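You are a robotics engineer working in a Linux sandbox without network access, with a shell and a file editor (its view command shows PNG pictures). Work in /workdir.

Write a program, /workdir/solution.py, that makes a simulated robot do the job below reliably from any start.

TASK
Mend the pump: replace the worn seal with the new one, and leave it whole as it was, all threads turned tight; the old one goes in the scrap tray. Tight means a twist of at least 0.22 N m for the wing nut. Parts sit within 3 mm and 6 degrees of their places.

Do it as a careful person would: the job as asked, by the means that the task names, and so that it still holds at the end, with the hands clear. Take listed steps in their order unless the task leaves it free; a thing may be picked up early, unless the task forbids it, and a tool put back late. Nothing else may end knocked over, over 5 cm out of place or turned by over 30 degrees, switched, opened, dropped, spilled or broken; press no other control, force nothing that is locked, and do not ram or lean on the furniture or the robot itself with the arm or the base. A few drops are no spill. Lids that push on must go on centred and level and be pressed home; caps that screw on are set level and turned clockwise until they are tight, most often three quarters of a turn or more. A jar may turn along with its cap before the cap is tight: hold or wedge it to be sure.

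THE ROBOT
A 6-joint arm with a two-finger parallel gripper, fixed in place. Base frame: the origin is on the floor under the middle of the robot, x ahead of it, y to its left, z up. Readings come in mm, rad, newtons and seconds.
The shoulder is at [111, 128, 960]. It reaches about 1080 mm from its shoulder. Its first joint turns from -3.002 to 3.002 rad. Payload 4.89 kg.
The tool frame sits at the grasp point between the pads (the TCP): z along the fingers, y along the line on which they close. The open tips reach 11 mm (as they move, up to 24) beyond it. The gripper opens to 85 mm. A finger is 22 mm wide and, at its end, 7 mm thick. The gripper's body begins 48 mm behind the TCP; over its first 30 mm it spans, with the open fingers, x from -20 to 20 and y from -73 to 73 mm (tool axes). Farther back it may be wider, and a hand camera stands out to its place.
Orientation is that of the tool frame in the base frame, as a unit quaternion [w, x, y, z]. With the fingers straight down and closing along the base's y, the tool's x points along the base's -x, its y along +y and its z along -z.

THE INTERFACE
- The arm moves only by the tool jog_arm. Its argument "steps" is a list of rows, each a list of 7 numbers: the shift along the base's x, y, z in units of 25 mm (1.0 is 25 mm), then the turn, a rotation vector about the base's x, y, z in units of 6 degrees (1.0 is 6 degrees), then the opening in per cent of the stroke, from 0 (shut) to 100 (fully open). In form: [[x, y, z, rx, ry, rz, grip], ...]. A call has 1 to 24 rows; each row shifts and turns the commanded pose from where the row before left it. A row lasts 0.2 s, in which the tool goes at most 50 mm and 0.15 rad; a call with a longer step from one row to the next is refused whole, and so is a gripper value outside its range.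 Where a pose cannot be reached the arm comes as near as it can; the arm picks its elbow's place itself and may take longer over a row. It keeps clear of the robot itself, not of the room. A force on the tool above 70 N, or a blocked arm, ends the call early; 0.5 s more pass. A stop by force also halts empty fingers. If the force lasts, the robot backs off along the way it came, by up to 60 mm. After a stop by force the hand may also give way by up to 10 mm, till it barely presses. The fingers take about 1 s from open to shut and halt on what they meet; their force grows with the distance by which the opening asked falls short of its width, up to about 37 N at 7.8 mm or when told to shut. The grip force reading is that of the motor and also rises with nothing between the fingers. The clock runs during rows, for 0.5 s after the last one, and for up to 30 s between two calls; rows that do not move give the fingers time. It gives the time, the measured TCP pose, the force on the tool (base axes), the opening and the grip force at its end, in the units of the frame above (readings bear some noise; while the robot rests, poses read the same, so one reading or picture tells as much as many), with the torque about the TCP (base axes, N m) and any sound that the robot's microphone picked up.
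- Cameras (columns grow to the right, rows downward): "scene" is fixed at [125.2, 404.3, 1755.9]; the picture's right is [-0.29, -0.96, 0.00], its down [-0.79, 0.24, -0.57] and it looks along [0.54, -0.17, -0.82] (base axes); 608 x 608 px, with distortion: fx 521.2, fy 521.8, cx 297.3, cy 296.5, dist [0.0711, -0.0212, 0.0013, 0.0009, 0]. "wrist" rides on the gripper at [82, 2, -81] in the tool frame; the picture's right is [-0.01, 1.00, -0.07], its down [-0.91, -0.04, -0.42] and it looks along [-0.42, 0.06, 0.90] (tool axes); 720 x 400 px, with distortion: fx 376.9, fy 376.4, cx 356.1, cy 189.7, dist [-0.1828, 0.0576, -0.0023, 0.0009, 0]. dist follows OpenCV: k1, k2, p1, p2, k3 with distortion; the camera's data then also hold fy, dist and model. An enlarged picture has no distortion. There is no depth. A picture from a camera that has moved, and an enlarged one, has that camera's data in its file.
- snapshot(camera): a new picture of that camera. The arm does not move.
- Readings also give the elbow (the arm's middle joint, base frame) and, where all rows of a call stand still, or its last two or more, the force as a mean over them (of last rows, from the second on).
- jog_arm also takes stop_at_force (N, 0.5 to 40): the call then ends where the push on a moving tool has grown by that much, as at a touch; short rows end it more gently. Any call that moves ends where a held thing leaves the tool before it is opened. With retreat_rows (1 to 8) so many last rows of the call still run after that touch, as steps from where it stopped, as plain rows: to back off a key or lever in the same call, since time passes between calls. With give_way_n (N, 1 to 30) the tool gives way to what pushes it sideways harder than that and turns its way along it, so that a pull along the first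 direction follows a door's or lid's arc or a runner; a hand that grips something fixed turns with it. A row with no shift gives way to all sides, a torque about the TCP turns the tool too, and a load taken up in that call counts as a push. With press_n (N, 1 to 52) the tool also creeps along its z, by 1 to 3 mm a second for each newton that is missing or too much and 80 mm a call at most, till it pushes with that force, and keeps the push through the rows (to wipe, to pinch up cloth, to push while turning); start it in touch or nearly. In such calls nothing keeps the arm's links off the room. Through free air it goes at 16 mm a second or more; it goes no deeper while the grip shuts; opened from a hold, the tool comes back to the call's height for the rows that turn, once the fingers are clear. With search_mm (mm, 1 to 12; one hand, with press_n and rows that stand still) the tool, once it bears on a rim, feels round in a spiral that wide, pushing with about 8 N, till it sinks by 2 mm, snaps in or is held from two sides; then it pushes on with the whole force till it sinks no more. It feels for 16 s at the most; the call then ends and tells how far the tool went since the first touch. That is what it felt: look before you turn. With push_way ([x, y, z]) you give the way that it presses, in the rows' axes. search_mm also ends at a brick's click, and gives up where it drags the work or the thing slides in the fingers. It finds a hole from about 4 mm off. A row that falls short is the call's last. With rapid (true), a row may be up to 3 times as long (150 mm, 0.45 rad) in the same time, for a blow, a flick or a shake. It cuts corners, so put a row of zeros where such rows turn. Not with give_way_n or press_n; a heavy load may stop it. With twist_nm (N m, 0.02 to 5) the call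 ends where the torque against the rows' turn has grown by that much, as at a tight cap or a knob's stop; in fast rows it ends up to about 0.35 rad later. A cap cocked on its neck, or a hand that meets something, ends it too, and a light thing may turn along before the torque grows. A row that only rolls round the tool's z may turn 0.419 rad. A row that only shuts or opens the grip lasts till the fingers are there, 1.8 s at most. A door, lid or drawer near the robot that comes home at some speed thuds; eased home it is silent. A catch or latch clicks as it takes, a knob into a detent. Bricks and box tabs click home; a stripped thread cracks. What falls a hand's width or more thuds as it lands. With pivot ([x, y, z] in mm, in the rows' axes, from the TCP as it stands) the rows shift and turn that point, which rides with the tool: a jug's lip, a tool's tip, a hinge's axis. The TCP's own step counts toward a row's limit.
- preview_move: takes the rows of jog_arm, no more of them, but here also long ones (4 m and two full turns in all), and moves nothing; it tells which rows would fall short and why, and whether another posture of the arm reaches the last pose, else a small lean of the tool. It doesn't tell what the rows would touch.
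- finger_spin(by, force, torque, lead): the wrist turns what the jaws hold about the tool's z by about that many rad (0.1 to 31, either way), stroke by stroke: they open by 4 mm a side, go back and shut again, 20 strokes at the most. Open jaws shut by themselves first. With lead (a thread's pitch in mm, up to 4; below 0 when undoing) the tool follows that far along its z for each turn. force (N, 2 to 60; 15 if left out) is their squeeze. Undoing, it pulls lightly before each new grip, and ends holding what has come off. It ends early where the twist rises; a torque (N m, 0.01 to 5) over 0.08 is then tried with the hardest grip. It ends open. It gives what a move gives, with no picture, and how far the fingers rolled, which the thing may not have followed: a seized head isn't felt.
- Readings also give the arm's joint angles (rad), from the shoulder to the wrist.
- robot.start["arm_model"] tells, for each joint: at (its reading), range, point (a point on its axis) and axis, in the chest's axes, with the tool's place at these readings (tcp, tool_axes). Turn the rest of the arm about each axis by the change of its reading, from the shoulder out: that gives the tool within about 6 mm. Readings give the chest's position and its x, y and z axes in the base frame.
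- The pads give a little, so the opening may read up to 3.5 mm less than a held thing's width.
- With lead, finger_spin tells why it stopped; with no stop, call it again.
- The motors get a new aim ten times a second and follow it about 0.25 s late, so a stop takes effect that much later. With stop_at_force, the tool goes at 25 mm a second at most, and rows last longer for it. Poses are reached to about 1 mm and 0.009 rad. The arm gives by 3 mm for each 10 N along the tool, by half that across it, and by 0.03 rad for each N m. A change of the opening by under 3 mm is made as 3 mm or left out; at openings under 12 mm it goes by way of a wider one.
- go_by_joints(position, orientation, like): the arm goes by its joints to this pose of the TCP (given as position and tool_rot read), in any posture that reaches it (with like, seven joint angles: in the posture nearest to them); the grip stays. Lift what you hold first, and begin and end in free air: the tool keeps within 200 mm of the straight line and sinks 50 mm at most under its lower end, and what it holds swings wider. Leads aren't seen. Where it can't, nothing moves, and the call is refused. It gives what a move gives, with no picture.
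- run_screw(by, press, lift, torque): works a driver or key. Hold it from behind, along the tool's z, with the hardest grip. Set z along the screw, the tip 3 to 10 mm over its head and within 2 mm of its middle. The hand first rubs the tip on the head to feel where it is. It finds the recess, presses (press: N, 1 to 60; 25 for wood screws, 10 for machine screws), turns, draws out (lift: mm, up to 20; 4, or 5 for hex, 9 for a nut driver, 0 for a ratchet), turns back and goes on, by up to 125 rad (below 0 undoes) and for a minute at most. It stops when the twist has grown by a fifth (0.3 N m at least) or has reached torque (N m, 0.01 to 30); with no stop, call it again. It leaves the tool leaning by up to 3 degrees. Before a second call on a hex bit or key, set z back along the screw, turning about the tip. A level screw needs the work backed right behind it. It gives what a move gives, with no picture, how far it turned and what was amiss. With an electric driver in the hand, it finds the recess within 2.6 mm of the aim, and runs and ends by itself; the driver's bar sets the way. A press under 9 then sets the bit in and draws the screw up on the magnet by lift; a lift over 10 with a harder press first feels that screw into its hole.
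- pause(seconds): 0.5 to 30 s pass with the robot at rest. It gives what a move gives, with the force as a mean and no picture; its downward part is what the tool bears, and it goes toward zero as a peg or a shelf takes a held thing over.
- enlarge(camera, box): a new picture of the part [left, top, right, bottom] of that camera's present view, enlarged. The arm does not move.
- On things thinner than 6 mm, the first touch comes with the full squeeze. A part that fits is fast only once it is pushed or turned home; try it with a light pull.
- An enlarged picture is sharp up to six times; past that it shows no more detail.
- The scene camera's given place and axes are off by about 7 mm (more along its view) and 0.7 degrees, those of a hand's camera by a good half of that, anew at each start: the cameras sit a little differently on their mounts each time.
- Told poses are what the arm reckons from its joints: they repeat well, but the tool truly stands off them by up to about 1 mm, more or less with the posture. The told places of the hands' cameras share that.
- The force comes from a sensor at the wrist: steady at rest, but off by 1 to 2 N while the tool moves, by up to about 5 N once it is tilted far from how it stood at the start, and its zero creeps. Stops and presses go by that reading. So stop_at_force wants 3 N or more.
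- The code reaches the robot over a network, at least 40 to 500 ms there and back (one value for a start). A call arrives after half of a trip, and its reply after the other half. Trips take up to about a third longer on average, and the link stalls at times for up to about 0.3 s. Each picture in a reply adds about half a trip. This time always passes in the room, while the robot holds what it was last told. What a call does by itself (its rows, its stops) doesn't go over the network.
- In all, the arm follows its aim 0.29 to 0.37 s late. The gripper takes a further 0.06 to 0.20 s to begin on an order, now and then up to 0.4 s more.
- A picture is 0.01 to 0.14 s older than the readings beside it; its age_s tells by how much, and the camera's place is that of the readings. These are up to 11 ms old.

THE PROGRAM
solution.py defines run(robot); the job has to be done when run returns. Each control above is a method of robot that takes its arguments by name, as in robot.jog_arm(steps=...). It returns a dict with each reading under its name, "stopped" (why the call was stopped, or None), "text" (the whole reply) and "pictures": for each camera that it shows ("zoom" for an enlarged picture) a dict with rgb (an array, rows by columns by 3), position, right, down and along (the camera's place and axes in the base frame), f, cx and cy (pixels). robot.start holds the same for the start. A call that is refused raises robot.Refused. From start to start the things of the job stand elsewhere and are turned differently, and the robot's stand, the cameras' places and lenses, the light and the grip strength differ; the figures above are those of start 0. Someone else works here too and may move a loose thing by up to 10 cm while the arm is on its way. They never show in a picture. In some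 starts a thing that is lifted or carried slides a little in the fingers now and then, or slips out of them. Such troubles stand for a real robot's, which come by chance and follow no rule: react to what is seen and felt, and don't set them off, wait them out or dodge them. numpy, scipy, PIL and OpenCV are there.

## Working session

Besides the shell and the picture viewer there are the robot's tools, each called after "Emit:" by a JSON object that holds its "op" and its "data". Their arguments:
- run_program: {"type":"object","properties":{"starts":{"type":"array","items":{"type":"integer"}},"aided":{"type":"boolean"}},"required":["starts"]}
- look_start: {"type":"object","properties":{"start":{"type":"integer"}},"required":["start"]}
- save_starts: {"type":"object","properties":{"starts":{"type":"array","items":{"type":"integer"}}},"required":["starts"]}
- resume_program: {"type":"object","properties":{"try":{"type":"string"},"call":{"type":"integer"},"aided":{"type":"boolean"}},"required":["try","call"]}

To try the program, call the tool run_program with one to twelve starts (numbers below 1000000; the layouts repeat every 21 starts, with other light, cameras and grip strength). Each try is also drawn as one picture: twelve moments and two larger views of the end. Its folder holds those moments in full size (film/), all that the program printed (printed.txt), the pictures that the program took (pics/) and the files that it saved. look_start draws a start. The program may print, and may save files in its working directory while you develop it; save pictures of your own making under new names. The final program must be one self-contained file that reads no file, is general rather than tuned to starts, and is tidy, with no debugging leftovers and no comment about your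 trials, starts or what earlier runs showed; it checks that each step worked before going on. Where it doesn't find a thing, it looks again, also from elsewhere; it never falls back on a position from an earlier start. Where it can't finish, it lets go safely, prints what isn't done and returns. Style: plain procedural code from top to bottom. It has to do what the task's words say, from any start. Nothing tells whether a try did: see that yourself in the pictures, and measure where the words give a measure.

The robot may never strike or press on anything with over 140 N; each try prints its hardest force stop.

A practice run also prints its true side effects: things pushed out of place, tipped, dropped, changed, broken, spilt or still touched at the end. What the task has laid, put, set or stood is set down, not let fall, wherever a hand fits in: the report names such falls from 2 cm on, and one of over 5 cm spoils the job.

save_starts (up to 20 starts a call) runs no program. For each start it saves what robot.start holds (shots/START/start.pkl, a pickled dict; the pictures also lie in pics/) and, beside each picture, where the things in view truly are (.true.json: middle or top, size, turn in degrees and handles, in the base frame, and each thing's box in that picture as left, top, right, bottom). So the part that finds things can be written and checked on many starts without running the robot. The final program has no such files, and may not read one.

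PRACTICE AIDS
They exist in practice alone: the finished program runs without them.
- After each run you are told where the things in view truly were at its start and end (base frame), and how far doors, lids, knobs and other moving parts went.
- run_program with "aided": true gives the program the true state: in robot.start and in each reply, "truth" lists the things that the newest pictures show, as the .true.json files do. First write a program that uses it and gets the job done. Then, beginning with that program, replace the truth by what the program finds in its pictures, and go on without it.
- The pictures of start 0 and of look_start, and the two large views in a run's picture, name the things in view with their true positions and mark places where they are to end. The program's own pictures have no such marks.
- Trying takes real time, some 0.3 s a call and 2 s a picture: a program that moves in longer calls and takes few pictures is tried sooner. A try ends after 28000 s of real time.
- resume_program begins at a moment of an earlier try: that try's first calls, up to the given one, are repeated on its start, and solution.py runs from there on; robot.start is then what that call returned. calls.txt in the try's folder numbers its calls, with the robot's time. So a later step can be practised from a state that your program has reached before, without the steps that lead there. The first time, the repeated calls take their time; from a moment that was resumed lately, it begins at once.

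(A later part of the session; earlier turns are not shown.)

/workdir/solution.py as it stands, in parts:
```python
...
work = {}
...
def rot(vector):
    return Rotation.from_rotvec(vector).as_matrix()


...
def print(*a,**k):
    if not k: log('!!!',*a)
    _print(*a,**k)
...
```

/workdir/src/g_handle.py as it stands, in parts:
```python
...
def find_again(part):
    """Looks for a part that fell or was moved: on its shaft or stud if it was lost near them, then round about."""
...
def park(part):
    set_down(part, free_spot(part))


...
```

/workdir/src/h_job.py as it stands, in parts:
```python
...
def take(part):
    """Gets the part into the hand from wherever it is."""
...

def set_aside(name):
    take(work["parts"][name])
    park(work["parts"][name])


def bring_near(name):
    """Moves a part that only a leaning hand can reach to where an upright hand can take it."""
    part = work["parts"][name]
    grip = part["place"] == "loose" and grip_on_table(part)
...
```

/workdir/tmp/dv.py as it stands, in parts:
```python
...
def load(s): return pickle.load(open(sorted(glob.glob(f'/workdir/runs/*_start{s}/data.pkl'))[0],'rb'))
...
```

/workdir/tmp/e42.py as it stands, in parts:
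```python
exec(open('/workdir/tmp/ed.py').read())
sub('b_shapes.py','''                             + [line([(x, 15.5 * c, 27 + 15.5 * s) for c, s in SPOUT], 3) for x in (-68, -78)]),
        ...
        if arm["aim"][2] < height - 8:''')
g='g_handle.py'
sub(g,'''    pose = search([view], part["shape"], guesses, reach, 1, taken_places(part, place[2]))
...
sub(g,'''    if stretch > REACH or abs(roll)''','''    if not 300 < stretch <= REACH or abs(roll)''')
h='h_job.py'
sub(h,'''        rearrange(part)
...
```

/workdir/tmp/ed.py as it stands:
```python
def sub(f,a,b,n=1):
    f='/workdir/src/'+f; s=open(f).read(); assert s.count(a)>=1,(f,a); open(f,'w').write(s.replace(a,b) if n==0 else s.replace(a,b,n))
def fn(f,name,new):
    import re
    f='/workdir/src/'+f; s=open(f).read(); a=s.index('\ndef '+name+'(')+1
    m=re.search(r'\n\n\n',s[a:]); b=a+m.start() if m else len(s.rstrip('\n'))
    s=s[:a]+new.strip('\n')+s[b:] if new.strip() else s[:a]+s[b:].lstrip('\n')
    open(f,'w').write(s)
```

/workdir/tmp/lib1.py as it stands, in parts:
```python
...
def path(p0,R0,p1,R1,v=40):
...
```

```bash
cd /workdir; n=$(grep 'not go home' runs/042_start103/log.txt | head -1 | awk '{print $1}'); tmp/L 042_103 $((n-14)) $((n+14)) 150 | grep -v 'SEE m\|SEE t'; echo; grep 'press_seal\|ONPUMP new\|SINK new' runs/042_start104/log.txt | sed -E 's/ +/ /g; s/, /,/g' | cut -c1-140 | grep -v set_open
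```

```text
 299 607 SEE look_in_hand<look_in_hand SEAL [299] [695.17 399.84 924.02] [0.04 -0.01 -100.24] k 0.916 sup 0.96
 299 607 HOLD new seal True [-0.53 -0.04 25.38] [-0.05 -0.08] est [695.17 399.84 924.02] true ([695.0,399.0,931.0],-54.0,0,924.0)
 301 610 reaches<touches [694.8 399.5 924.8] ln 0.1 rl -1.00 F [1.0,0.5,-0.3] T [-0.07,0.16,0.01] w 21.9 
 301 610 SINK new seal False 6 [-0.08 -0.18 46.81] entry 43.7
 302 611 reaches<settle [694.9 399.4 923.6] ln 0.1 rl -1.00 F [0.9,0.7,-0.6] T [-0.08,0.12,0.01] w 21.9 
 303 613 reaches<touches [694.7 399.9 919.3] ln 0.1 rl -1.00 F [1.2,0.9,-0.3] T [-0.08,0.12,0.02] w 21.9 STOP7
 303 613 SINK new seal True 6 [-0.18 0.22 41.31] entry 43.7
 304 616 reaches<touches [695.1 400. 903.2] ln 0.1 rl -1.00 F [0.8,0.5,3.4] T [0.03,0.06,0.03] w 25.9 STOP13
 304 616 SINK new seal True 21 [0.22 0.32 25.21] entry 43.7
 305 618 set_opening<release [694.8 399.7 902.9] ln 0.1 rl -1.00 F [0.93,0.5,0.8] T [-0.05,0.08,0.01] w 40.8 
 306 618 SEE find_on_pump<find_on_pump SEAL [306] [695.17 400.19 878.47] [0. 0. 79.14] k 0.916 sup 0.91
 306 618 ONPUMP new seal True [0.11 -0.04 25.86] ([696.0,399.0,885.0],-54.0,0,878.0)
 307 620 reaches<settle [694.9 400.2 923.2] ln 0.3 rl -1.00 F [0.7,1.0,-0.7] T [-0.13,0.09,0.0] w 40.8 
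 308 622 set_opening<press_seal [694.9 400.2 923.3] ln 0.1 rl -1.00 F [0.92,0.95,-0.63] T [-0.12,0.13,0.0] w 14.9 
 309 624 reaches<touches [695. 399.7 915.9] ln 0.1 rl -1.00 F [0.7,1.0,0.3] T [-0.11,0.07,0.01] w 14.9 STOP7
 310 627 press_seal<put_on_shaft [695.2 399.6 915.7] ln 0.3 rl -1.00 F [-3.13,-1.19,21.54] T [-0.17,0.33,0.0] w 15.1 
 311 630 press_seal<put_on_shaft [693.7 401.1 900.9] ln 0.5 rl -1.00 F [-8.52,-1.71,42.22] T [-0.24,0.49,-0.03] w 17.6 
 312 633 press_seal<put_on_shaft [693.4 401.1 900.8] ln 0.6 rl -1.00 F [-12.7,-1.95,49.49] T [-0.31,0.37,0.0] w 18.1 
 313 636 reaches<rise [695.3 400.5 901.8] ln 0.0 rl -1.00 F [1.7,1.2,4.6] T [-0.03,0.12,0.0] w 14.9 
 313 636 !!! While trying to fit the new seal: the new seal does not go home.
 314 637 reaches<rise [694.9 400.2 964.5] ln 0.1 rl -1.00 F [1.3,0.4,-1.1] T [-0.05,0.18,0.0] w 14.9 
 315 640 reaches<travel [694.9 399.3 1009.9] ln 0.2 rl -1.00 F [1.0,0.4,-0.6] T [-0.05,0.13,-0.02] w 69.9 
 317 640 SEE find_on_pump<find_on_pump SEAL [317] [695.08 399.87 865.17] [0. 0. 79.07] k 0.916 sup 0.93
 317 640 ONPUMP new seal True [0.06 -0.01 12.56] ([695.0,400.0,871.0],-54.0,4,863.0)
 318 642 reaches<grasp [695.5 399.5 907.3] ln 0.2 rl -1.00 F [0.8,0.8,-0.3] T [-0.11,0.09,0.02] w 40.8 
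 319 644 reaches<touches [695.1 399.8 890.2] ln 0.2 rl -1.00 F [1.3,0.9,-0.4] T [-0.12,0.17,0.0] w 40.8 
 320 644 SEE recognise<grasp SEAL [320] [695.04 399.88 865.17] [0. 0. 79.09] k 0.916 sup 0.86
 321 646 reaches<settle [695. 399.8 890.3] ln 0.2 rl -1.00 F [0.9,0.9,-0.1] T [-0.12,0.12,0.01] w 40.8 
 322 648 set_opening<grasp [694.8 399.8 890.4] ln 0.2 rl -1.00 F [0.54,1.04,-0.04] T [-0.17,0.15,0.0] w 26.5 
 323 648 SEE look_in_hand<look_in_hand SEAL [323] [695.05 399.93 865.16] [0.12 1.02 -100.87] k 0.916 sup 0.90
 323 648 HOLD new seal True [-0.25 -0.22 25.24] [0.09 -1.04] est [695.05 399.93 865.16] true ([695.0,400.0,871.0],-54.0,4,863.0)
 324 651 reaches<rise [695.5 400. 934.4] ln 0.2 rl -1.00 F [0.7,0.8,-0.9] T [-0.1,0.08,0.01] w 25.9 
 325 652 reaches<travel [694.4 399.7 948.7] ln 1.1 rl -1.00 F [0.9,1.2,-0.9] T [-0.16,0.11,-0.01] w 25.9 
 326 652 SEE look_in_hand<look_in_hand SEAL [326] [694.56 400.05 923.44] [-0.39 0.61 -100.76] k 0.916 sup 0.98
 326 652 HOLD new seal True [-0.29 0.37 25.26] [-0.67 -1.56] est [694.56 400.05 923.44] true ([695.0,400.0,929.0],-54.0,1,922.0)

 289 525 SINK new seal False 6 [-0.03 -0.6 49.36] entry 46.6
 293 530 SINK new seal True 6 [ 0.15 -0.09 43.56] entry 46.6
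 294 534 SINK new seal True 21 [ 0.95 0.2 26.76] entry 46.6
 296 535 ONPUMP new seal True [ 0.01 0.06 27.53] ([728.0,473.0,896.0],-58.0,0,889.0)
 300 543 press_seal<put_on_shaft<mount [728. 472.2 927.2] ln 0.3 rl 0.65 F [-2.91,-0.63,21.16] T [-0.15,0.16,0.02] w 15.6 
 301 546 press_seal<put_on_shaft<mount [727.8 471.9 927.1] ln 0.5 rl 0.65 F [-6.19,-0.89,46.35] T [-0.27,0.32,-0.03] w 16.5 
 302 548 press_seal<put_on_shaft<mount [727.8 472.1 927.1] ln 0.5 rl 0.66 F [-6.61,-1.42,50.0] T [-0.37,0.31,-0.02] w 16.5 
 307 554 ONPUMP new seal True [ 0.03 0.08 17.53] ([728.0,472.0,885.0],-57.0,0,877.0)
 318 566 SINK new seal False 6 [ 0.08 -0.7 49.38] entry 46.6
 322 571 SINK new seal True 6 [-0.42 0.3 45.78] entry 46.6
 328 578 SINK new seal True 6 [-0.49 0.39 45.56] entry 46.6
 332 582 SINK new seal True 6 [-0.09 -0.12 46.33] entry 46.6
 338 588 SINK new seal True 6 [-0.96 0.4 45.6 ] entry 46.6
 344 594 SINK new seal True 6 [-0.55 -0.42 45.88] entry 46.6
 350 601 SINK new seal True 6 [-0.75 -0.5 45.35] entry 46.6
 351 606 SINK new seal False 21 [-0.29 -0.06 1.45] entry 46.6
 353 608 ONPUMP new seal True [0. 0. 0.] ([728.0,472.0,869.0],-57.0,0,861.0)
 359 618 press_seal<put_on_shaft<mount [728.1 472.7 899.5] ln 0.2 rl 0.65 F [-2.99,-0.86,21.32] T [-0.2,0.24,0.02] w 15.9 
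 360 620 press_seal<put_on_shaft<mount [728.1 472.8 899.5] ln 0.3 rl 0.65 F [-7.37,-0.94,46.32] T [-0.41,0.47,-0.02] w 16.5 
```

```bash
cd /workdir; for d in runs/0{26,28,30,31,37,39,42}_*; do [ -f $d/log.txt ] && echo -n "$(basename $d | sed s/_start/_/):$(grep 'SINK new seal.* 21 \[' $d/log.txt | sed -E 's/.* ([-0-9.]+) *\] entry.*/\1/' | tr '\n' ',')$(grep -c 'not go home' $d/log.txt) "; done; echo; tmp/L 042_103 327 400 130 | grep 'SINK\|ONPUMP\|press_seal<put'
```

```text
026_21:47.06,0 026_22:20.79,0 026_23:-0.39,0 026_25:2.02,0 026_26:0 026_27:0.57,0 026_28:0.8,0 026_29:-0.59,0 026_30:0.34,0 026_31:-0.78,0 026_32:-0.68,0 026_40:25.6,0 028_13:0 028_16:0 028_17:0 028_19:0 028_20:0 028_26:0 030_12:0 030_17:0 030_18:0 030_2:0 030_4:0 030_9:0 031_41:2.08,0 031_42:0.76,0 031_43:-0.33,0 031_44:-0.9,0 031_45:41.7,0 031_46:1.67,0 031_47:-1.16,0 031_48:37.07,0 031_49:-1.,0 031_50:-1.03,0 031_51:0.93,0 031_52:41.01,0 037_210016:38.77,0 037_70:40.13,0 037_71:0 037_72:-0.44,0 037_73:1.76,0 037_74:0.96,0 037_75:-0.74,0 037_76:0.75,0 037_77:1.,0 037_78:-0.33,0 037_79:-0.39,0 037_81:-0.52,0 039_71:0 039_82:25.36,0 039_83:2.36,0 039_84:42.9,0 039_85:-0.59,0 039_86:2.8,0 039_87:-0.88,0 039_88:1.42,0 039_89:-0.29,0 039_90:-0.43,0 039_91:37.81,0 039_92:0 042_100:-0.82,0 042_101:-0.78,0 042_102:0.51,0 042_103:25.21,30.13,26.29,2 042_104:26.76,1.45,1 042_93:1.93,0 042_94:0.83,0 042_95:-0.52,0 042_96:-0.44,0 042_97:-0.55,0 042_98:-0.35,0 042_99:27.43,0 
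 328 655 SINK new seal False 6 [0.09 0.17 46.33] entry 43.7
 330 658 SINK new seal True 6 [0.02 -0.47 42.83] entry 43.7
 336 666 SINK new seal True 6 [0.14 -0.89 42.62] entry 43.7
 342 673 SINK new seal True 6 [-0.28 -0.52 42.9 ] entry 43.7
 348 680 SINK new seal True 6 [0.05 0.63 43.58] entry 43.7
 352 685 SINK new seal True 6 [-0.47 -0.27 42.65] entry 43.7
 358 693 SINK new seal True 6 [0.04 -0.92 39.93] entry 43.7
 359 696 SINK new seal True 21 [0.34 -1.12 30.13] entry 43.7
 361 698 ONPUMP new seal True [0.09 -0.03 29.42] ([696.0,400.0,888.0],-55.0,1,881.0)
 367 708 press_seal<put_on_shaft [695.6 400.5 915.8] ln 0.4 rl -1.00 F [-0.6,-0.6,20.09] T [-0.12,0.27,0.01] w 14.9 
 368 712 press_seal<put_on_shaft [695.2 400.9 902. ] ln 0.2 rl -0.99 F [-4.04,-1.24,38.39] T [-0.08,0.33,0.01] w 14.9 
 369 714 press_seal<put_on_shaft [694.4 401.9 902.1] ln 0.3 rl -1.00 F [-11.14,-1.27,45.69] T [-0.13,0.26,0.02] w 14.0 stopped in 
 374 719 ONPUMP new seal True [0.05 -0.02 11.98] ([695.0,400.0,871.0],-56.0,4,863.0)
 385 735 SINK new seal False 6 [0.28 0.14 46.49] entry 43.7
 387 738 SINK new seal True 6 [0.18 0.14 42.09] entry 43.7
 388 742 SINK new seal True 21 [0.55 -0.46 26.29] entry 43.7
 390 744 ONPUMP new seal True [0.02 -0.01 26.72] ([696.0,400.0,885.0],-56.0,0,878.0)
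 395 753 press_seal<put_on_shaft [695. 400.5 915.6] ln 0.3 rl -1.00 F [-2.67,-1.29,21.84] T [-0.13,0.36,0.02] w 15.1 
 396 757 press_seal<put_on_shaft [694.7 400.8 898.3] ln 0.2 rl -1.00 F [-6.92,-2.33,41.49] T [-0.09,0.34,0.01] w 13.2 
 397 760 press_seal<put_on_shaft [694.7 400.6 889.6] ln 0.2 rl -1.00 F [-6.79,-3.23,40.87] T [-0.21,0.7,-0.01] w 14.0 
```

```bash
cd /workdir; python3 - <<'E'
import glob,pickle,os
for d in sorted(glob.glob('runs/042_*')):
    worn=new=None
    for f in sorted(glob.glob(d+'/v/*.pkl')):
        for t in pickle.load(open(f,'rb'))[5]:
            if t['name']=='worn seal' and worn is None: worn=t['centre']
            if t['name']=='new seal': new=t['centre'],t['tilt']
    print(os.path.basename(d),worn,new)
E
cat src/[a-y]_*.py > solution.py; cp solution.py final_043.py; rm -rf src_043; cp -r src src_043; wc -l solution.py; awk 'length>125{print FNR": "length}' solution.py; python3 -m pyflakes solution.py 2>&1 | head; grep -n 'open(\|truth\|pickle\|import' solution.py; python3 - <<'E'
import ast,re
s=open('/workdir/solution.py').read(); t=ast.parse(s)
names=[n.name for n in t.body if isinstance(n,ast.FunctionDef)]+[x.id for n in t.body if isinstance(n,ast.Assign) for tg in n.targets for x in ast.walk(tg) if isinstance(x,ast.Name)]
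print('unused',[n for n in names if len(re.findall(r'\b'+n+r'\b',s))<2],'dups',[n for n in set(names) if names.count(n)>1])
E
sed -n '/^def approach/,/^# ---.*parts on the shaft/p' solution.py | sed -n '1,14p;100,175p'
```

```text
042_start100 [809.0, -247.0, 868.0] ([809.0, -247.0, 868.0], 0)
042_start101 [866.0, 194.0, 877.0] ([865.0, 194.0, 877.0], 0)
042_start102 [822.0, -195.0, 857.0] ([822.0, -195.0, 857.0], 0)
042_start103 [695.0, 400.0, 859.0] ([696.0, 400.0, 859.0], 0)
042_start104 [728.0, 472.0, 868.0] ([728.0, 472.0, 868.0], 0)
042_start93 [711.0, 405.0, 872.0] ([711.0, 405.0, 872.0], 0)
042_start94 [665.0, 573.0, 868.0] ([666.0, 573.0, 868.0], 0)
042_start95 [793.0, 346.0, 868.0] ([794.0, 345.0, 868.0], 0)
042_start96 [710.0, 359.0, 852.0] ([710.0, 361.0, 852.0], 0)
042_start97 [761.0, 227.0, 868.0] ([761.0, 227.0, 868.0], 0)
042_start98 [764.0, 449.0, 859.0] ([765.0, 450.0, 859.0], 0)
042_start99 [792.0, -26.0, 870.0] ([792.0, -27.0, 870.0], 0)
1704 solution.py
python3.13: No module named pyflakes
10:import itertools
12:import cv2
13:import numpy as np
14:from scipy import ndimage
15:from scipy.spatial.transform import Rotation
unused [] dups []
def approach(part, grip):
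    """Feels its way down to 50 mm short of this hand pose."""
    if not grip:
        raise RuntimeError(f"the {part['name']} cannot be reached")
    hover, axes = grip[0] - 50 * grip[1][:, 2], grip[1]
    entry = backed_off(hover, axes)
    arm["opening"] = max(open_width(part), 46)
    travel(np.append(entry[:2], max(entry[2], work["top"] + 47)), axes)
    if entry is not hover:
        come_down(part, entry, axes)
    come_down(part, hover, axes)


def grasp(part, axes):


def tipping_grip(part):
    """The upright hand pose across a part on its side that leaves its foot standing out from the fingers."""
    tilt, way = np.hypot(*part["pose"][3:5]), np.arctan2(-part["pose"][3], part["pose"][4])
    tips = under(part) + max(0.5 * part["height"], 8) * np.sin(tilt) * heading(way)
    position = tips + tip_depth(2 * part["radius"]) * UP
    return position, rolled(position, -UP, np.clip(roll_of(position, pointing_down(way)), -3, 3))


def rearrange(part):
    """Takes a part that cannot be gripped properly to a free spot, if possible tipping it back onto its foot."""
    tipping = lies(part) and awkwardness(*tipping_grip(part), part) < CRAMPED
    lump = dict(part, shape={"repeat": 0}, pose=np.array([*under(part), 0, 0, 0, part["pose"][6]]))
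    grip = tipping_grip(part) if tipping else grip_on_table(lump) or grip_on_table(lump, np.inf)
    approach(part, grip)
    recognise_fallen(part, under(part), 12)
    position, axes = grip
    position, lump["pose"][:3] = position + under(part) - lump["pose"][:3], under(part)
    come_down(part, position + 6 * UP, axes)
    if touches(position - 10 * lies(part) * UP, axes, 1.5, 5):
        rise(2.5)
    set_opening(0)
    require_seen(part, arm["width"] > 2)
    note_hold(part, lump["pose"])
    part["match"] = 0
    if tipping and lies(part):
        # From its side a part is tipped until it drops onto its foot; a nut on its wings first goes onto its side.
        tilt = np.hypot(*part["pose"][3:5])
        lean = min(tilt, 1.2) if tilt < 1.83 else 0.55
        part["hold"] = part["hold"][0] - [apart(part["pose"], under(part)), 0, 0], rot([0, -lean, 0]) @ part["hold"][1]
    rise(20, pace=10)
    park(part)
    part["place"] = "lost"


def ear_grip(casing):
    """The hand pose on a high ear of the upturned casing from which it can be turned the farthest, or None."""
    pose = casing["pose"]
    frame, handy = axes_of(pose), UP + 0.3 * unit(SHOULDER - pose[:3])
    ears = sorted(unit(STUDS) @ frame.T, key=lambda ear: -ear @ handy)
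    for ear, angle in itertools.product(ears, np.linspace(1.6, 0, 17)):
        axes = np.column_stack([ear, np.cross(frame[:, 2], ear), frame[:, 2]]) @ rot([0, -angle, 0])
        pads = placed(pose, 25 * UP) + (53 * pose[6] + 11 * np.abs(ear @ axes).sum()) * ear
        position = pads - (tip_depth(20) - 11) * axes[:, 2]
        if axes[2, 2] < -0.4 and awkwardness(position, axes, casing) < 160:
            return position, axes
    return None


def turn_over(casing):
    """Lets the upturned casing down onto its foot, or, where the wrist cannot, first turns an ear toward the robot."""
    grip = ear_grip(casing)
    approach(casing, grip)
    come_down(casing, *grip)
    set_opening(0)
    require_seen(casing, arm["width"] > 12)
    note_hold(casing, casing["pose"])
    level = rot([0, np.pi - 1.15, 0]) if casing["hold"][1][2, 2] < 0.4 else arm["axes"].T
    points = (placed(casing["pose"], CASING["edges"][:, :3]) - arm["position"]) @ arm["axes"] @ level
    casing["hold"], casing["match"] = (level @ [*points[:, :2].mean(0), points[:, 2].min()], level), 0
    rise(20, pace=10)
    park(casing)


# ---------------------------------------------------------------- parts on the shaft
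```

```bash
cd /workdir; python3 - <<'E'
exec(open('/workdir/tmp/ed.py').read())
fn('h_job.py','set_aside','''
def set_aside(name):
    part = work["parts"][name]
    take(part)
    park(part)
    if part["place"] == "lost":
        find_again(part)
''')
sub('g_handle.py','''    level = rot([0, np.pi - 1.15, 0]) if''','''    # These axes, in the hand's frame, are to stand level on the table when the casing is let go.
    level = rot([0, np.pi - 1.15, 0]) if''')
E
cat src/[a-y]_*.py > solution.py; cp solution.py final_043.py; rm -rf src_043; cp -r src src_043; python3 -c "import solution; print('ok')"; rm -rf __pycache__; grep -c 'DEV\|pickle' solution.py; md5sum solution.py
```

```text
ok
0
c5a1879799882c423b80a1d400ea7aaa  solution.py
```

Emit:
{"op": "run_program", "data": {"starts": [105,106,107,108,109,110,111,112,113,114,115,116], "aided": false}}

```text
start 105: the program ran to its end; ended at 1180 s after 657 calls; force stops 0; side effects: none; picture: runs/043_start105/film.png
truly, at the start (base frame, mm): pool pump motor middle [609.0, 415.0, 838.0], turned -69.0 degrees; new seal middle [874.0, 371.0, 752.0], turned 120.0 degrees; pump casing middle [600.0, 412.0, 910.0], turned -69.0 degrees; wing nut middle [664.0, 436.0, 935.0], turned -69.0 degrees; wing nut middle [557.0, 454.0, 936.0], turned 61.0 degrees; wing nut middle [595.0, 352.0, 935.0], turned -69.0 degrees; tray top [722.0, 578.0, 746.0], turned -50.0 degrees
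truly, at the end (base frame, mm): pool pump motor middle [609.0, 415.0, 838.0], turned -69.0 degrees; pump casing middle [601.0, 412.0, 910.0], turned -70.0 degrees; wing nut middle [664.0, 436.0, 935.0], turned 47.0 degrees; wing nut middle [557.0, 453.0, 935.0], turned -119.0 degrees; wing nut middle [595.0, 352.0, 935.0], turned 15.0 degrees; worn seal middle [723.0, 578.0, 753.0], turned -75.0 degrees; tray top [722.0, 578.0, 746.0], turned -50.0 degrees; scrap tray middle [722.0, 578.0, 754.0], turned -50.0 degrees; pump leaflet middle [968.0, 676.0, 875.0], turned -29.0 degrees; seal card middle [863.0, 353.0, 743.0], turned -6.0 degrees
truly, parts that move: white mailer right inner wall turns from 90 (shut) to 0 (open) degrees: 0 at the start, 0 to 0 on the way, 0 at the end
While trying to fit the spring: the spring is not where it was.
The third wing nut is tight at 0.45 N m.
The second wing nut is tight at 0.36 N m.
The first wing nut is tight at 0.45 N m.
The pump is mended.

start 106: the program ran to its end; ended at 1113 s after 678 calls; force stops 0; side effects: none; picture: runs/043_start106/film.png
truly, at the start (base frame, mm): pool pump motor middle [805.0, 371.0, 835.0], turned -69.0 degrees; new seal middle [889.0, 147.0, 755.0], turned -42.0 degrees; pump casing middle [796.0, 368.0, 903.0], turned -69.0 degrees; wing nut middle [856.0, 391.0, 928.0], turned 122.0 degrees; wing nut middle [756.0, 407.0, 926.0], turned -69.0 degrees; wing nut middle [792.0, 312.0, 928.0], turned 73.0 degrees; tray top [621.0, 509.0, 749.0], turned -52.0 degrees
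truly, at the end (base frame, mm): pool pump motor middle [805.0, 371.0, 835.0], turned -69.0 degrees; pump casing middle [797.0, 368.0, 903.0], turned -69.0 degrees; wing nut middle [856.0, 391.0, 926.0], turned -59.0 degrees; wing nut middle [756.0, 407.0, 926.0], turned 138.0 degrees; wing nut middle [793.0, 312.0, 926.0], turned -134.0 degrees; worn seal middle [622.0, 509.0, 756.0], turned -60.0 degrees; tray top [621.0, 509.0, 749.0], turned -52.0 degrees; scrap tray middle [621.0, 509.0, 757.0], turned -52.0 degrees; carbon brush box middle [396.0, 758.0, 774.0], turned 65.0 degrees
truly, parts that move: white mailer right inner wall turns from 90 (shut) to 0 (open) degrees: 0 at the start, 0 to 0 on the way, 0 at the end; white mailer right lid wing turns from 90 (shut) to 0 (open) degrees: 0 at the start, 0 to 0 on the way, 0 at the end; white mailer right back ear turns from 90 (shut) to 0 (open) degrees: 0 at the start, 0 to 0 on the way, 0 at the end; white mailer right wall top turns from 90 (shut) to 0 (open) degrees: 0 at the start, 0 to 0 on the way, 0 at the end; white mailer right outer wall turns from 90 (shut) to 0 (open) degrees: 0 at the start, 0 to 0 on the way, 0 at the end
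The third wing nut is tight at 0.49 N m.
The second wing nut is tight at 0.41 N m.
The first wing nut is tight at 0.39 N m.
The pump is mended.

start 107: the program ran to its end; ended at 1201 s after 699 calls; force stops 0; side effects: none; picture: runs/043_start107/film.png
truly, at the start (base frame, mm): pool pump motor middle [865.0, 303.0, 830.0], turned -34.0 degrees; new seal middle [888.0, 85.0, 752.0], turned 147.0 degrees; pump casing middle [860.0, 296.0, 895.0], turned -34.0 degrees; wing nut middle [894.0, 347.0, 917.0], turned 120.0 degrees; wing nut middle [807.0, 304.0, 918.0], turned -131.0 degrees; wing nut middle [888.0, 250.0, 918.0], turned -58.0 degrees; tray top [652.0, 215.0, 747.0], turned -155.0 degrees
truly, at the end (base frame, mm): pool pump motor middle [865.0, 303.0, 830.0], turned -35.0 degrees; pump casing middle [860.0, 296.0, 895.0], turned -35.0 degrees; wing nut middle [895.0, 347.0, 917.0], turned -91.0 degrees; wing nut middle [806.0, 305.0, 917.0], turned 86.0 degrees; wing nut middle [887.0, 249.0, 917.0], turned 55.0 degrees; worn seal middle [652.0, 215.0, 754.0], turned -75.0 degrees; tray top [652.0, 215.0, 747.0], turned -155.0 degrees; scrap tray middle [652.0, 215.0, 755.0], turned -155.0 degrees; seal card middle [899.0, 101.0, 744.0], turned -58.0 degrees
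While trying to take off the spring: the spring slipped out of the fingers.
While trying to put the worn seal in the scrap tray: the worn seal slipped out of the fingers.
The third wing nut is tight at 0.37 N m.
The second wing nut is tight at 0.42 N m.
The first wing nut is tight at 0.37 N m.
The pump is mended.

start 108: the program ran to its end; ended at 1147 s after 659 calls; force stops 0; side effects: none; picture: runs/043_start108/film.png
truly, at the start (base frame, mm): pool pump motor middle [845.0, -21.0, 823.0], turned -45.0 degrees; new seal middle [1038.0, -3.0, 741.0], turned 116.0 degrees; pump casing middle [838.0, -27.0, 893.0], turned -45.0 degrees; wing nut middle [885.0, 19.0, 916.0], turned -45.0 degrees; wing nut middle [784.0, -8.0, 916.0], turned -45.0 degrees; wing nut middle [858.0, -81.0, 916.0], turned -45.0 degrees; tray top [771.0, 205.0, 735.0], turned 0.0 degrees; scrap tray middle [771.0, 205.0, 743.0], turned 0.0 degrees
truly, at the end (base frame, mm): pool pump motor middle [845.0, -21.0, 823.0], turned -45.0 degrees; pump casing middle [839.0, -27.0, 893.0], turned -45.0 degrees; wing nut middle [885.0, 19.0, 916.0], turned 134.0 degrees; wing nut middle [784.0, -8.0, 916.0], turned 157.0 degrees; wing nut middle [858.0, -81.0, 916.0], turned 50.0 degrees; worn seal middle [771.0, 203.0, 742.0], turned -90.0 degrees; tray top [771.0, 205.0, 735.0], turned 0.0 degrees; scrap tray middle [771.0, 205.0, 743.0], turned 0.0 degrees; pump leaflet middle [1135.0, 199.0, 863.0], turned -55.0 degrees; seal card middle [1026.0, 0.0, 732.0], turned -49.0 degrees
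truly, parts that move: white mailer right inner wall turns from 90 (shut) to 0 (open) degrees: 0 at the start, 0 to 0 on the way, 0 at the end
The third wing nut is tight at 0.42 N m.
The second wing nut is tight at 0.38 N m.
The first wing nut is tight at 0.42 N m.
The pump is mended.

start 109: the program ran to its end; ended at 1273 s after 745 calls; force stops 0; side effects: none; picture: runs/043_start109/film.png
truly, at the start (base frame, mm): pool pump motor middle [805.0, 427.0, 824.0], turned -72.0 degrees; new seal middle [1007.0, 195.0, 750.0], turned -42.0 degrees; pump casing middle [797.0, 424.0, 886.0], turned -72.0 degrees; wing nut middle [852.0, 442.0, 907.0], turned -72.0 degrees; wing nut middle [762.0, 462.0, 908.0], turned -35.0 degrees; wing nut middle [790.0, 373.0, 908.0], turned -41.0 degrees; tray top [658.0, 577.0, 746.0], turned -44.0 degrees
truly, at the end (base frame, mm): pool pump motor middle [805.0, 427.0, 824.0], turned -72.0 degrees; pump casing middle [798.0, 424.0, 886.0], turned -72.0 degrees; wing nut middle [853.0, 442.0, 907.0], turned 117.0 degrees; wing nut middle [762.0, 461.0, 907.0], turned 108.0 degrees; wing nut middle [790.0, 373.0, 907.0], turned 82.0 degrees; worn seal middle [658.0, 577.0, 752.0], turned -60.0 degrees; tray top [658.0, 577.0, 746.0], turned -44.0 degrees; scrap tray middle [658.0, 577.0, 754.0], turned -44.0 degrees
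The third wing nut is tight at 0.44 N m.
The second wing nut is tight at 0.39 N m.
While trying to fit and tighten the first wing nut: the first wing nut is not where it was.
The first wing nut is tight at 0.42 N m.
The pump is mended.

start 110: the program ran to its end; ended at 1209 s after 719 calls; force stops 0; side effects: none; picture: runs/043_start110/film.png
truly, at the start (base frame, mm): pool pump motor middle [880.0, 236.0, 834.0], turned -68.0 degrees; new seal middle [935.0, 88.0, 750.0], turned 178.0 degrees; pump casing middle [871.0, 233.0, 904.0], turned -68.0 degrees; wing nut middle [932.0, 258.0, 929.0], turned 68.0 degrees; wing nut middle [829.0, 272.0, 927.0], turned -68.0 degrees; wing nut middle [868.0, 175.0, 928.0], turned -164.0 degrees; tray top [714.0, 510.0, 745.0], turned -62.0 degrees
truly, at the end (base frame, mm): pool pump motor middle [880.0, 236.0, 834.0], turned -68.0 degrees; pump casing middle [871.0, 233.0, 904.0], turned -68.0 degrees; wing nut middle [932.0, 257.0, 927.0], turned 151.0 degrees; wing nut middle [829.0, 272.0, 927.0], turned -18.0 degrees; wing nut middle [868.0, 175.0, 927.0], turned -58.0 degrees; worn seal middle [713.0, 510.0, 752.0], turned -60.0 degrees; tray top [714.0, 510.0, 745.0], turned -62.0 degrees; scrap tray middle [714.0, 510.0, 753.0], turned -62.0 degrees; carbon brush box middle [562.0, 788.0, 750.0], turned 9.0 degrees; bearing box middle [411.0, 659.0, 750.0], turned -11.0 degrees
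The third wing nut is tight at 0.41 N m.
The second wing nut is tight at 0.44 N m.
The first wing nut is tight at 0.43 N m.
The pump is mended.

start 111: the program ran to its end; ended at 1489 s after 785 calls; force stops 0; side effects: none; picture: runs/043_start111/film.png
truly, at the start (base frame, mm): pool pump motor middle [797.0, 199.0, 825.0], turned -69.0 degrees; new seal middle [968.0, -122.0, 750.0], turned 101.0 degrees; pump casing middle [790.0, 196.0, 889.0], turned -69.0 degrees; wing nut middle [846.0, 217.0, 912.0], turned 145.0 degrees; wing nut middle [752.0, 233.0, 911.0], turned -69.0 degrees; wing nut middle [785.0, 144.0, 911.0], turned -69.0 degrees; tray top [709.0, 418.0, 745.0], turned -67.0 degrees
truly, at the end (base frame, mm): 
While trying to take off the second wing nut: the second wing nut slipped out of the fingers.
While trying to fit and tighten the third wing nut: the third wing nut slipped out of the fingers.
The third wing nut is tight at 0.38 N m.
The second wing nut is tight at 0.43 N m.
The first wing nut is tight at 0.41 N m.
The pump is mended.

start 112: the program ran to its end; ended at 2497 s after 1240 calls; force stops 0; side effects: none; picture: runs/043_start112/film.png
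truly, at the start (base frame, mm): pool pump motor middle [805.0, 197.0, 833.0], turned 3.0 degrees; new seal middle [963.0, 15.0, 754.0], turned -72.0 degrees; pump casing middle [805.0, 188.0, 899.0], turned 3.0 degrees; wing nut middle [802.0, 251.0, 922.0], turned 167.0 degrees; wing nut middle [756.0, 162.0, 923.0], turned 59.0 degrees; wing nut middle [856.0, 167.0, 923.0], turned 18.0 degrees; tray top [676.0, 460.0, 749.0], turned -63.0 degrees
truly, at the end (base frame, mm): pool pump motor middle [805.0, 197.0, 833.0], turned 3.0 degrees; pump casing middle [805.0, 189.0, 899.0], turned 3.0 degrees; wing nut middle [598.0, 275.0, 755.0], turned 138.0 degrees; wing nut middle [756.0, 162.0, 922.0], turned -110.0 degrees; wing nut middle [856.0, 167.0, 922.0], turned 18.0 degrees; worn seal middle [675.0, 461.0, 756.0], turned -60.0 degrees; tray top [676.0, 460.0, 749.0], turned -63.0 degrees; bearing box middle [386.0, 613.0, 753.0], turned -93.0 degrees; carbon brush box middle [431.0, 760.0, 771.0], turned -7.0 degrees
truly, parts that move: white mailer right inner wall turns from 90 (shut) to 0 (open) degrees: 0 at the start, 0 to 0 on the way, 0 at the end; white mailer right front ear turns from 90 (shut) to 0 (open) degrees: -0 at the start, -0 to -0 on the way, -0 at the end; white mailer right wall top turns from 90 (shut) to 0 (open) degrees: 0 at the start, 0 to 0 on the way, 0 at the end
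The third wing nut is tight at 0.44 N m.
The second wing nut is tight at 0.40 N m.
While trying to fit and tighten the first wing nut: the first wing nut is not where it was.
While trying to fit and tighten the first wing nut: the first wing nut was not found.
While trying to fit and tighten the first wing nut: the first wing nut was not found.
While trying to fit and tighten the first wing nut: the first wing nut was not found.
While trying to fit and tighten the first wing nut: the first wing nut was not found.
While trying to fit and tighten the first wing nut: the first wing nut was not found.
While trying to fit and tighten the first wing nut: the first wing nut was not found.
While trying to fit and tighten the first wing nut: the first wing nut was not found.
While trying to fit and tighten the first wing nut: the first wing nut was not found.
While trying to fit and tighten the first wing nut: the first wing nut was not found.
Not done: fit and tighten the first wing nut; make sure that the worn seal is still in the scrap tray.

start 113: the program ran to its end; ended at 1433 s after 709 calls; force stops 0; side effects: none; picture: runs/043_start113/film.png
truly, at the start (base frame, mm): pool pump motor middle [794.0, -43.0, 839.0], turned -64.0 degrees; new seal middle [991.0, -116.0, 757.0], turned -22.0 degrees; brass impeller middle [791.0, -45.0, 908.0], turned -64.0 degrees; pump casing middle [786.0, -47.0, 907.0], turned -64.0 degrees; wing nut middle [844.0, -19.0, 931.0], turned 56.0 degrees; wing nut middle [742.0, -12.0, 932.0], turned -49.0 degrees; wing nut middle [787.0, -103.0, 930.0], turned -64.0 degrees; tray top [738.0, 338.0, 752.0], turned -61.0 degrees
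truly, at the end (base frame, mm): pool pump motor middle [795.0, -43.0, 839.0], turned -64.0 degrees; brass impeller middle [792.0, -45.0, 908.0], turned -63.0 degrees; pump casing middle [787.0, -47.0, 907.0], turned -64.0 degrees; wing nut middle [844.0, -19.0, 930.0], turned -72.0 degrees; wing nut middle [742.0, -12.0, 930.0], turned 112.0 degrees; wing nut middle [788.0, -104.0, 930.0], turned 100.0 degrees; worn seal middle [738.0, 338.0, 759.0], turned -75.0 degrees; tray top [738.0, 338.0, 752.0], turned -61.0 degrees; scrap tray middle [738.0, 338.0, 761.0], turned -61.0 degrees
truly, parts that move: white mailer right inner wall turns from 90 (shut) to 0 (open) degrees: 0 at the start, 0 to 0 on the way, 0 at the end; white mailer right wall top turns from 90 (shut) to 0 (open) degrees: 0 at the start, 0 to 0 on the way, 0 at the end; white mailer right outer wall turns from 90 (shut) to 0 (open) degrees: 0 at the start, 0 to 0 on the way, 0 at the end; white mailer right back ear turns from 90 (shut) to 0 (open) degrees: 0 at the start, 0 to 0 on the way, 0 at the end; white mailer right lid wing turns from 90 (shut) to 0 (open) degrees: 0 at the start, 0 to 0 on the way, 0 at the end
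The third wing nut is tight at 0.39 N m.
The second wing nut is tight at 0.39 N m.
The first wing nut is tight at 0.40 N m.
The pump is mended.

start 114: the program ran to its end; ended at 1369 s after 677 calls; force stops 0; side effects: none; picture: runs/043_start114/film.png
truly, at the start (base frame, mm): pool pump motor middle [714.0, 405.0, 836.0], turned -89.0 degrees; new seal middle [1000.0, 265.0, 758.0], turned -49.0 degrees; pump casing middle [706.0, 404.0, 901.0], turned -89.0 degrees; wing nut middle [767.0, 406.0, 925.0], turned 84.0 degrees; wing nut middle [682.0, 453.0, 924.0], turned -14.0 degrees; wing nut middle [684.0, 355.0, 925.0], turned 130.0 degrees; tray top [587.0, 604.0, 753.0], turned -30.0 degrees
truly, at the end (base frame, mm): pool pump motor middle [714.0, 405.0, 836.0], turned -89.0 degrees; pump casing middle [706.0, 405.0, 901.0], turned -89.0 degrees; wing nut middle [767.0, 406.0, 923.0], turned -149.0 degrees; wing nut middle [682.0, 453.0, 923.0], turned 40.0 degrees; wing nut middle [684.0, 355.0, 923.0], turned -179.0 degrees; worn seal middle [587.0, 604.0, 760.0], turned -44.0 degrees; tray top [587.0, 604.0, 753.0], turned -30.0 degrees; scrap tray middle [587.0, 604.0, 761.0], turned -30.0 degrees; carbon brush box middle [336.0, 794.0, 758.0], turned -77.0 degrees; bearing box middle [276.0, 676.0, 757.0], turned -50.0 degrees
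While trying to fit the new seal: the new seal is not where it was.
The third wing nut is tight at 0.41 N m.
The second wing nut is tight at 0.40 N m.
The first wing nut is tight at 0.39 N m.
The pump is mended.

start 115: the program ran to its end; ended at 1280 s after 733 calls; force stops 0; side effects: none; picture: runs/043_start115/film.png
truly, at the start (base frame, mm): pool pump motor middle [667.0, 576.0, 832.0], turned -23.0 degrees; new seal middle [761.0, 490.0, 755.0], turned -151.0 degrees; pump casing middle [663.0, 568.0, 897.0], turned -23.0 degrees; wing nut middle [687.0, 625.0, 920.0], turned -130.0 degrees; wing nut middle [610.0, 566.0, 919.0], turned -23.0 degrees; wing nut middle [699.0, 529.0, 919.0], turned -152.0 degrees; tray top [428.0, 731.0, 750.0], turned -48.0 degrees
truly, at the end (base frame, mm): pool pump motor middle [667.0, 577.0, 832.0], turned -23.0 degrees; pump casing middle [664.0, 570.0, 897.0], turned -23.0 degrees; wing nut middle [688.0, 625.0, 919.0], turned -25.0 degrees; wing nut middle [610.0, 567.0, 919.0], turned -38.0 degrees; wing nut middle [699.0, 529.0, 919.0], turned 122.0 degrees; worn seal middle [428.0, 731.0, 757.0], turned -30.0 degrees; tray top [428.0, 731.0, 750.0], turned -48.0 degrees; scrap tray middle [428.0, 731.0, 759.0], turned -48.0 degrees; carbon brush box middle [192.0, 937.0, 756.0], turned -33.0 degrees; bearing box middle [80.0, 749.0, 755.0], turned -58.0 degrees
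The third wing nut is tight at 0.39 N m.
The second wing nut is tight at 0.41 N m.
The first wing nut is tight at 0.39 N m.
The pump is mended.

start 116: the program ran to its end; ended at 1209 s after 654 calls; force stops 0; side effects: none; picture: runs/043_start116/film.png
truly, at the start (base frame, mm): pool pump motor middle [797.0, 347.0, 831.0], turned -75.0 degrees; new seal middle [855.0, 116.0, 751.0], turned 103.0 degrees; pump casing middle [788.0, 344.0, 898.0], turned -75.0 degrees; wing nut middle [849.0, 361.0, 921.0], turned -75.0 degrees; wing nut middle [753.0, 387.0, 921.0], turned -123.0 degrees; wing nut middle [778.0, 290.0, 921.0], turned -75.0 degrees; tray top [578.0, 557.0, 745.0], turned -38.0 degrees
truly, at the end (base frame, mm): pool pump motor middle [797.0, 346.0, 831.0], turned -75.0 degrees; pump casing middle [789.0, 344.0, 898.0], turned -75.0 degrees; wing nut middle [850.0, 360.0, 921.0], turned 32.0 degrees; wing nut middle [753.0, 387.0, 921.0], turned 49.0 degrees; wing nut middle [778.0, 290.0, 921.0], turned -5.0 degrees; worn seal middle [578.0, 557.0, 752.0], turned -60.0 degrees; tray top [578.0, 557.0, 745.0], turned -38.0 degrees; scrap tray middle [578.0, 557.0, 753.0], turned -38.0 degrees; carbon brush box middle [391.0, 774.0, 750.0], turned -45.0 degrees; bearing box middle [325.0, 747.0, 764.0], turned -45.0 degrees
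The third wing nut is tight at 0.37 N m.
The second wing nut is tight at 0.38 N m.
The first wing nut is tight at 0.39 N m.
The pump is mended.
```

```bash
cd /workdir && md5sum solution.py final_043.py && ls runs | tail -15 && cat runs/043_start112/printed.txt | head -60 && ls runs/043_start112/pics | wc -l
```

```text
c5a1879799882c423b80a1d400ea7aaa  solution.py
c5a1879799882c423b80a1d400ea7aaa  final_043.py
042_start97
042_start98
042_start99
043_start105
043_start106
043_start107
043_start108
043_start109
043_start110
043_start111
043_start112
043_start113
043_start114
043_start115
043_start116
The third wing nut is tight at 0.44 N m.
The second wing nut is tight at 0.40 N m.
While trying to fit and tighten the first wing nut: the first wing nut is not where it was.
While trying to fit and tighten the first wing nut: the first wing nut was not found.
While trying to fit and tighten the first wing nut: the first wing nut was not found.
While trying to fit and tighten the first wing nut: the first wing nut was not found.
While trying to fit and tighten the first wing nut: the first wing nut was not found.
While trying to fit and tighten the first wing nut: the first wing nut was not found.
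While trying to fit and tighten the first wing nut: the first wing nut was not found.
While trying to fit and tighten the first wing nut: the first wing nut was not found.
While trying to fit and tighten the first wing nut: the first wing nut was not found.
While trying to fit and tighten the first wing nut: the first wing nut was not found.
Not done: fit and tighten the first wing nut; make sure that the worn seal is still in the scrap tray.
1246
```

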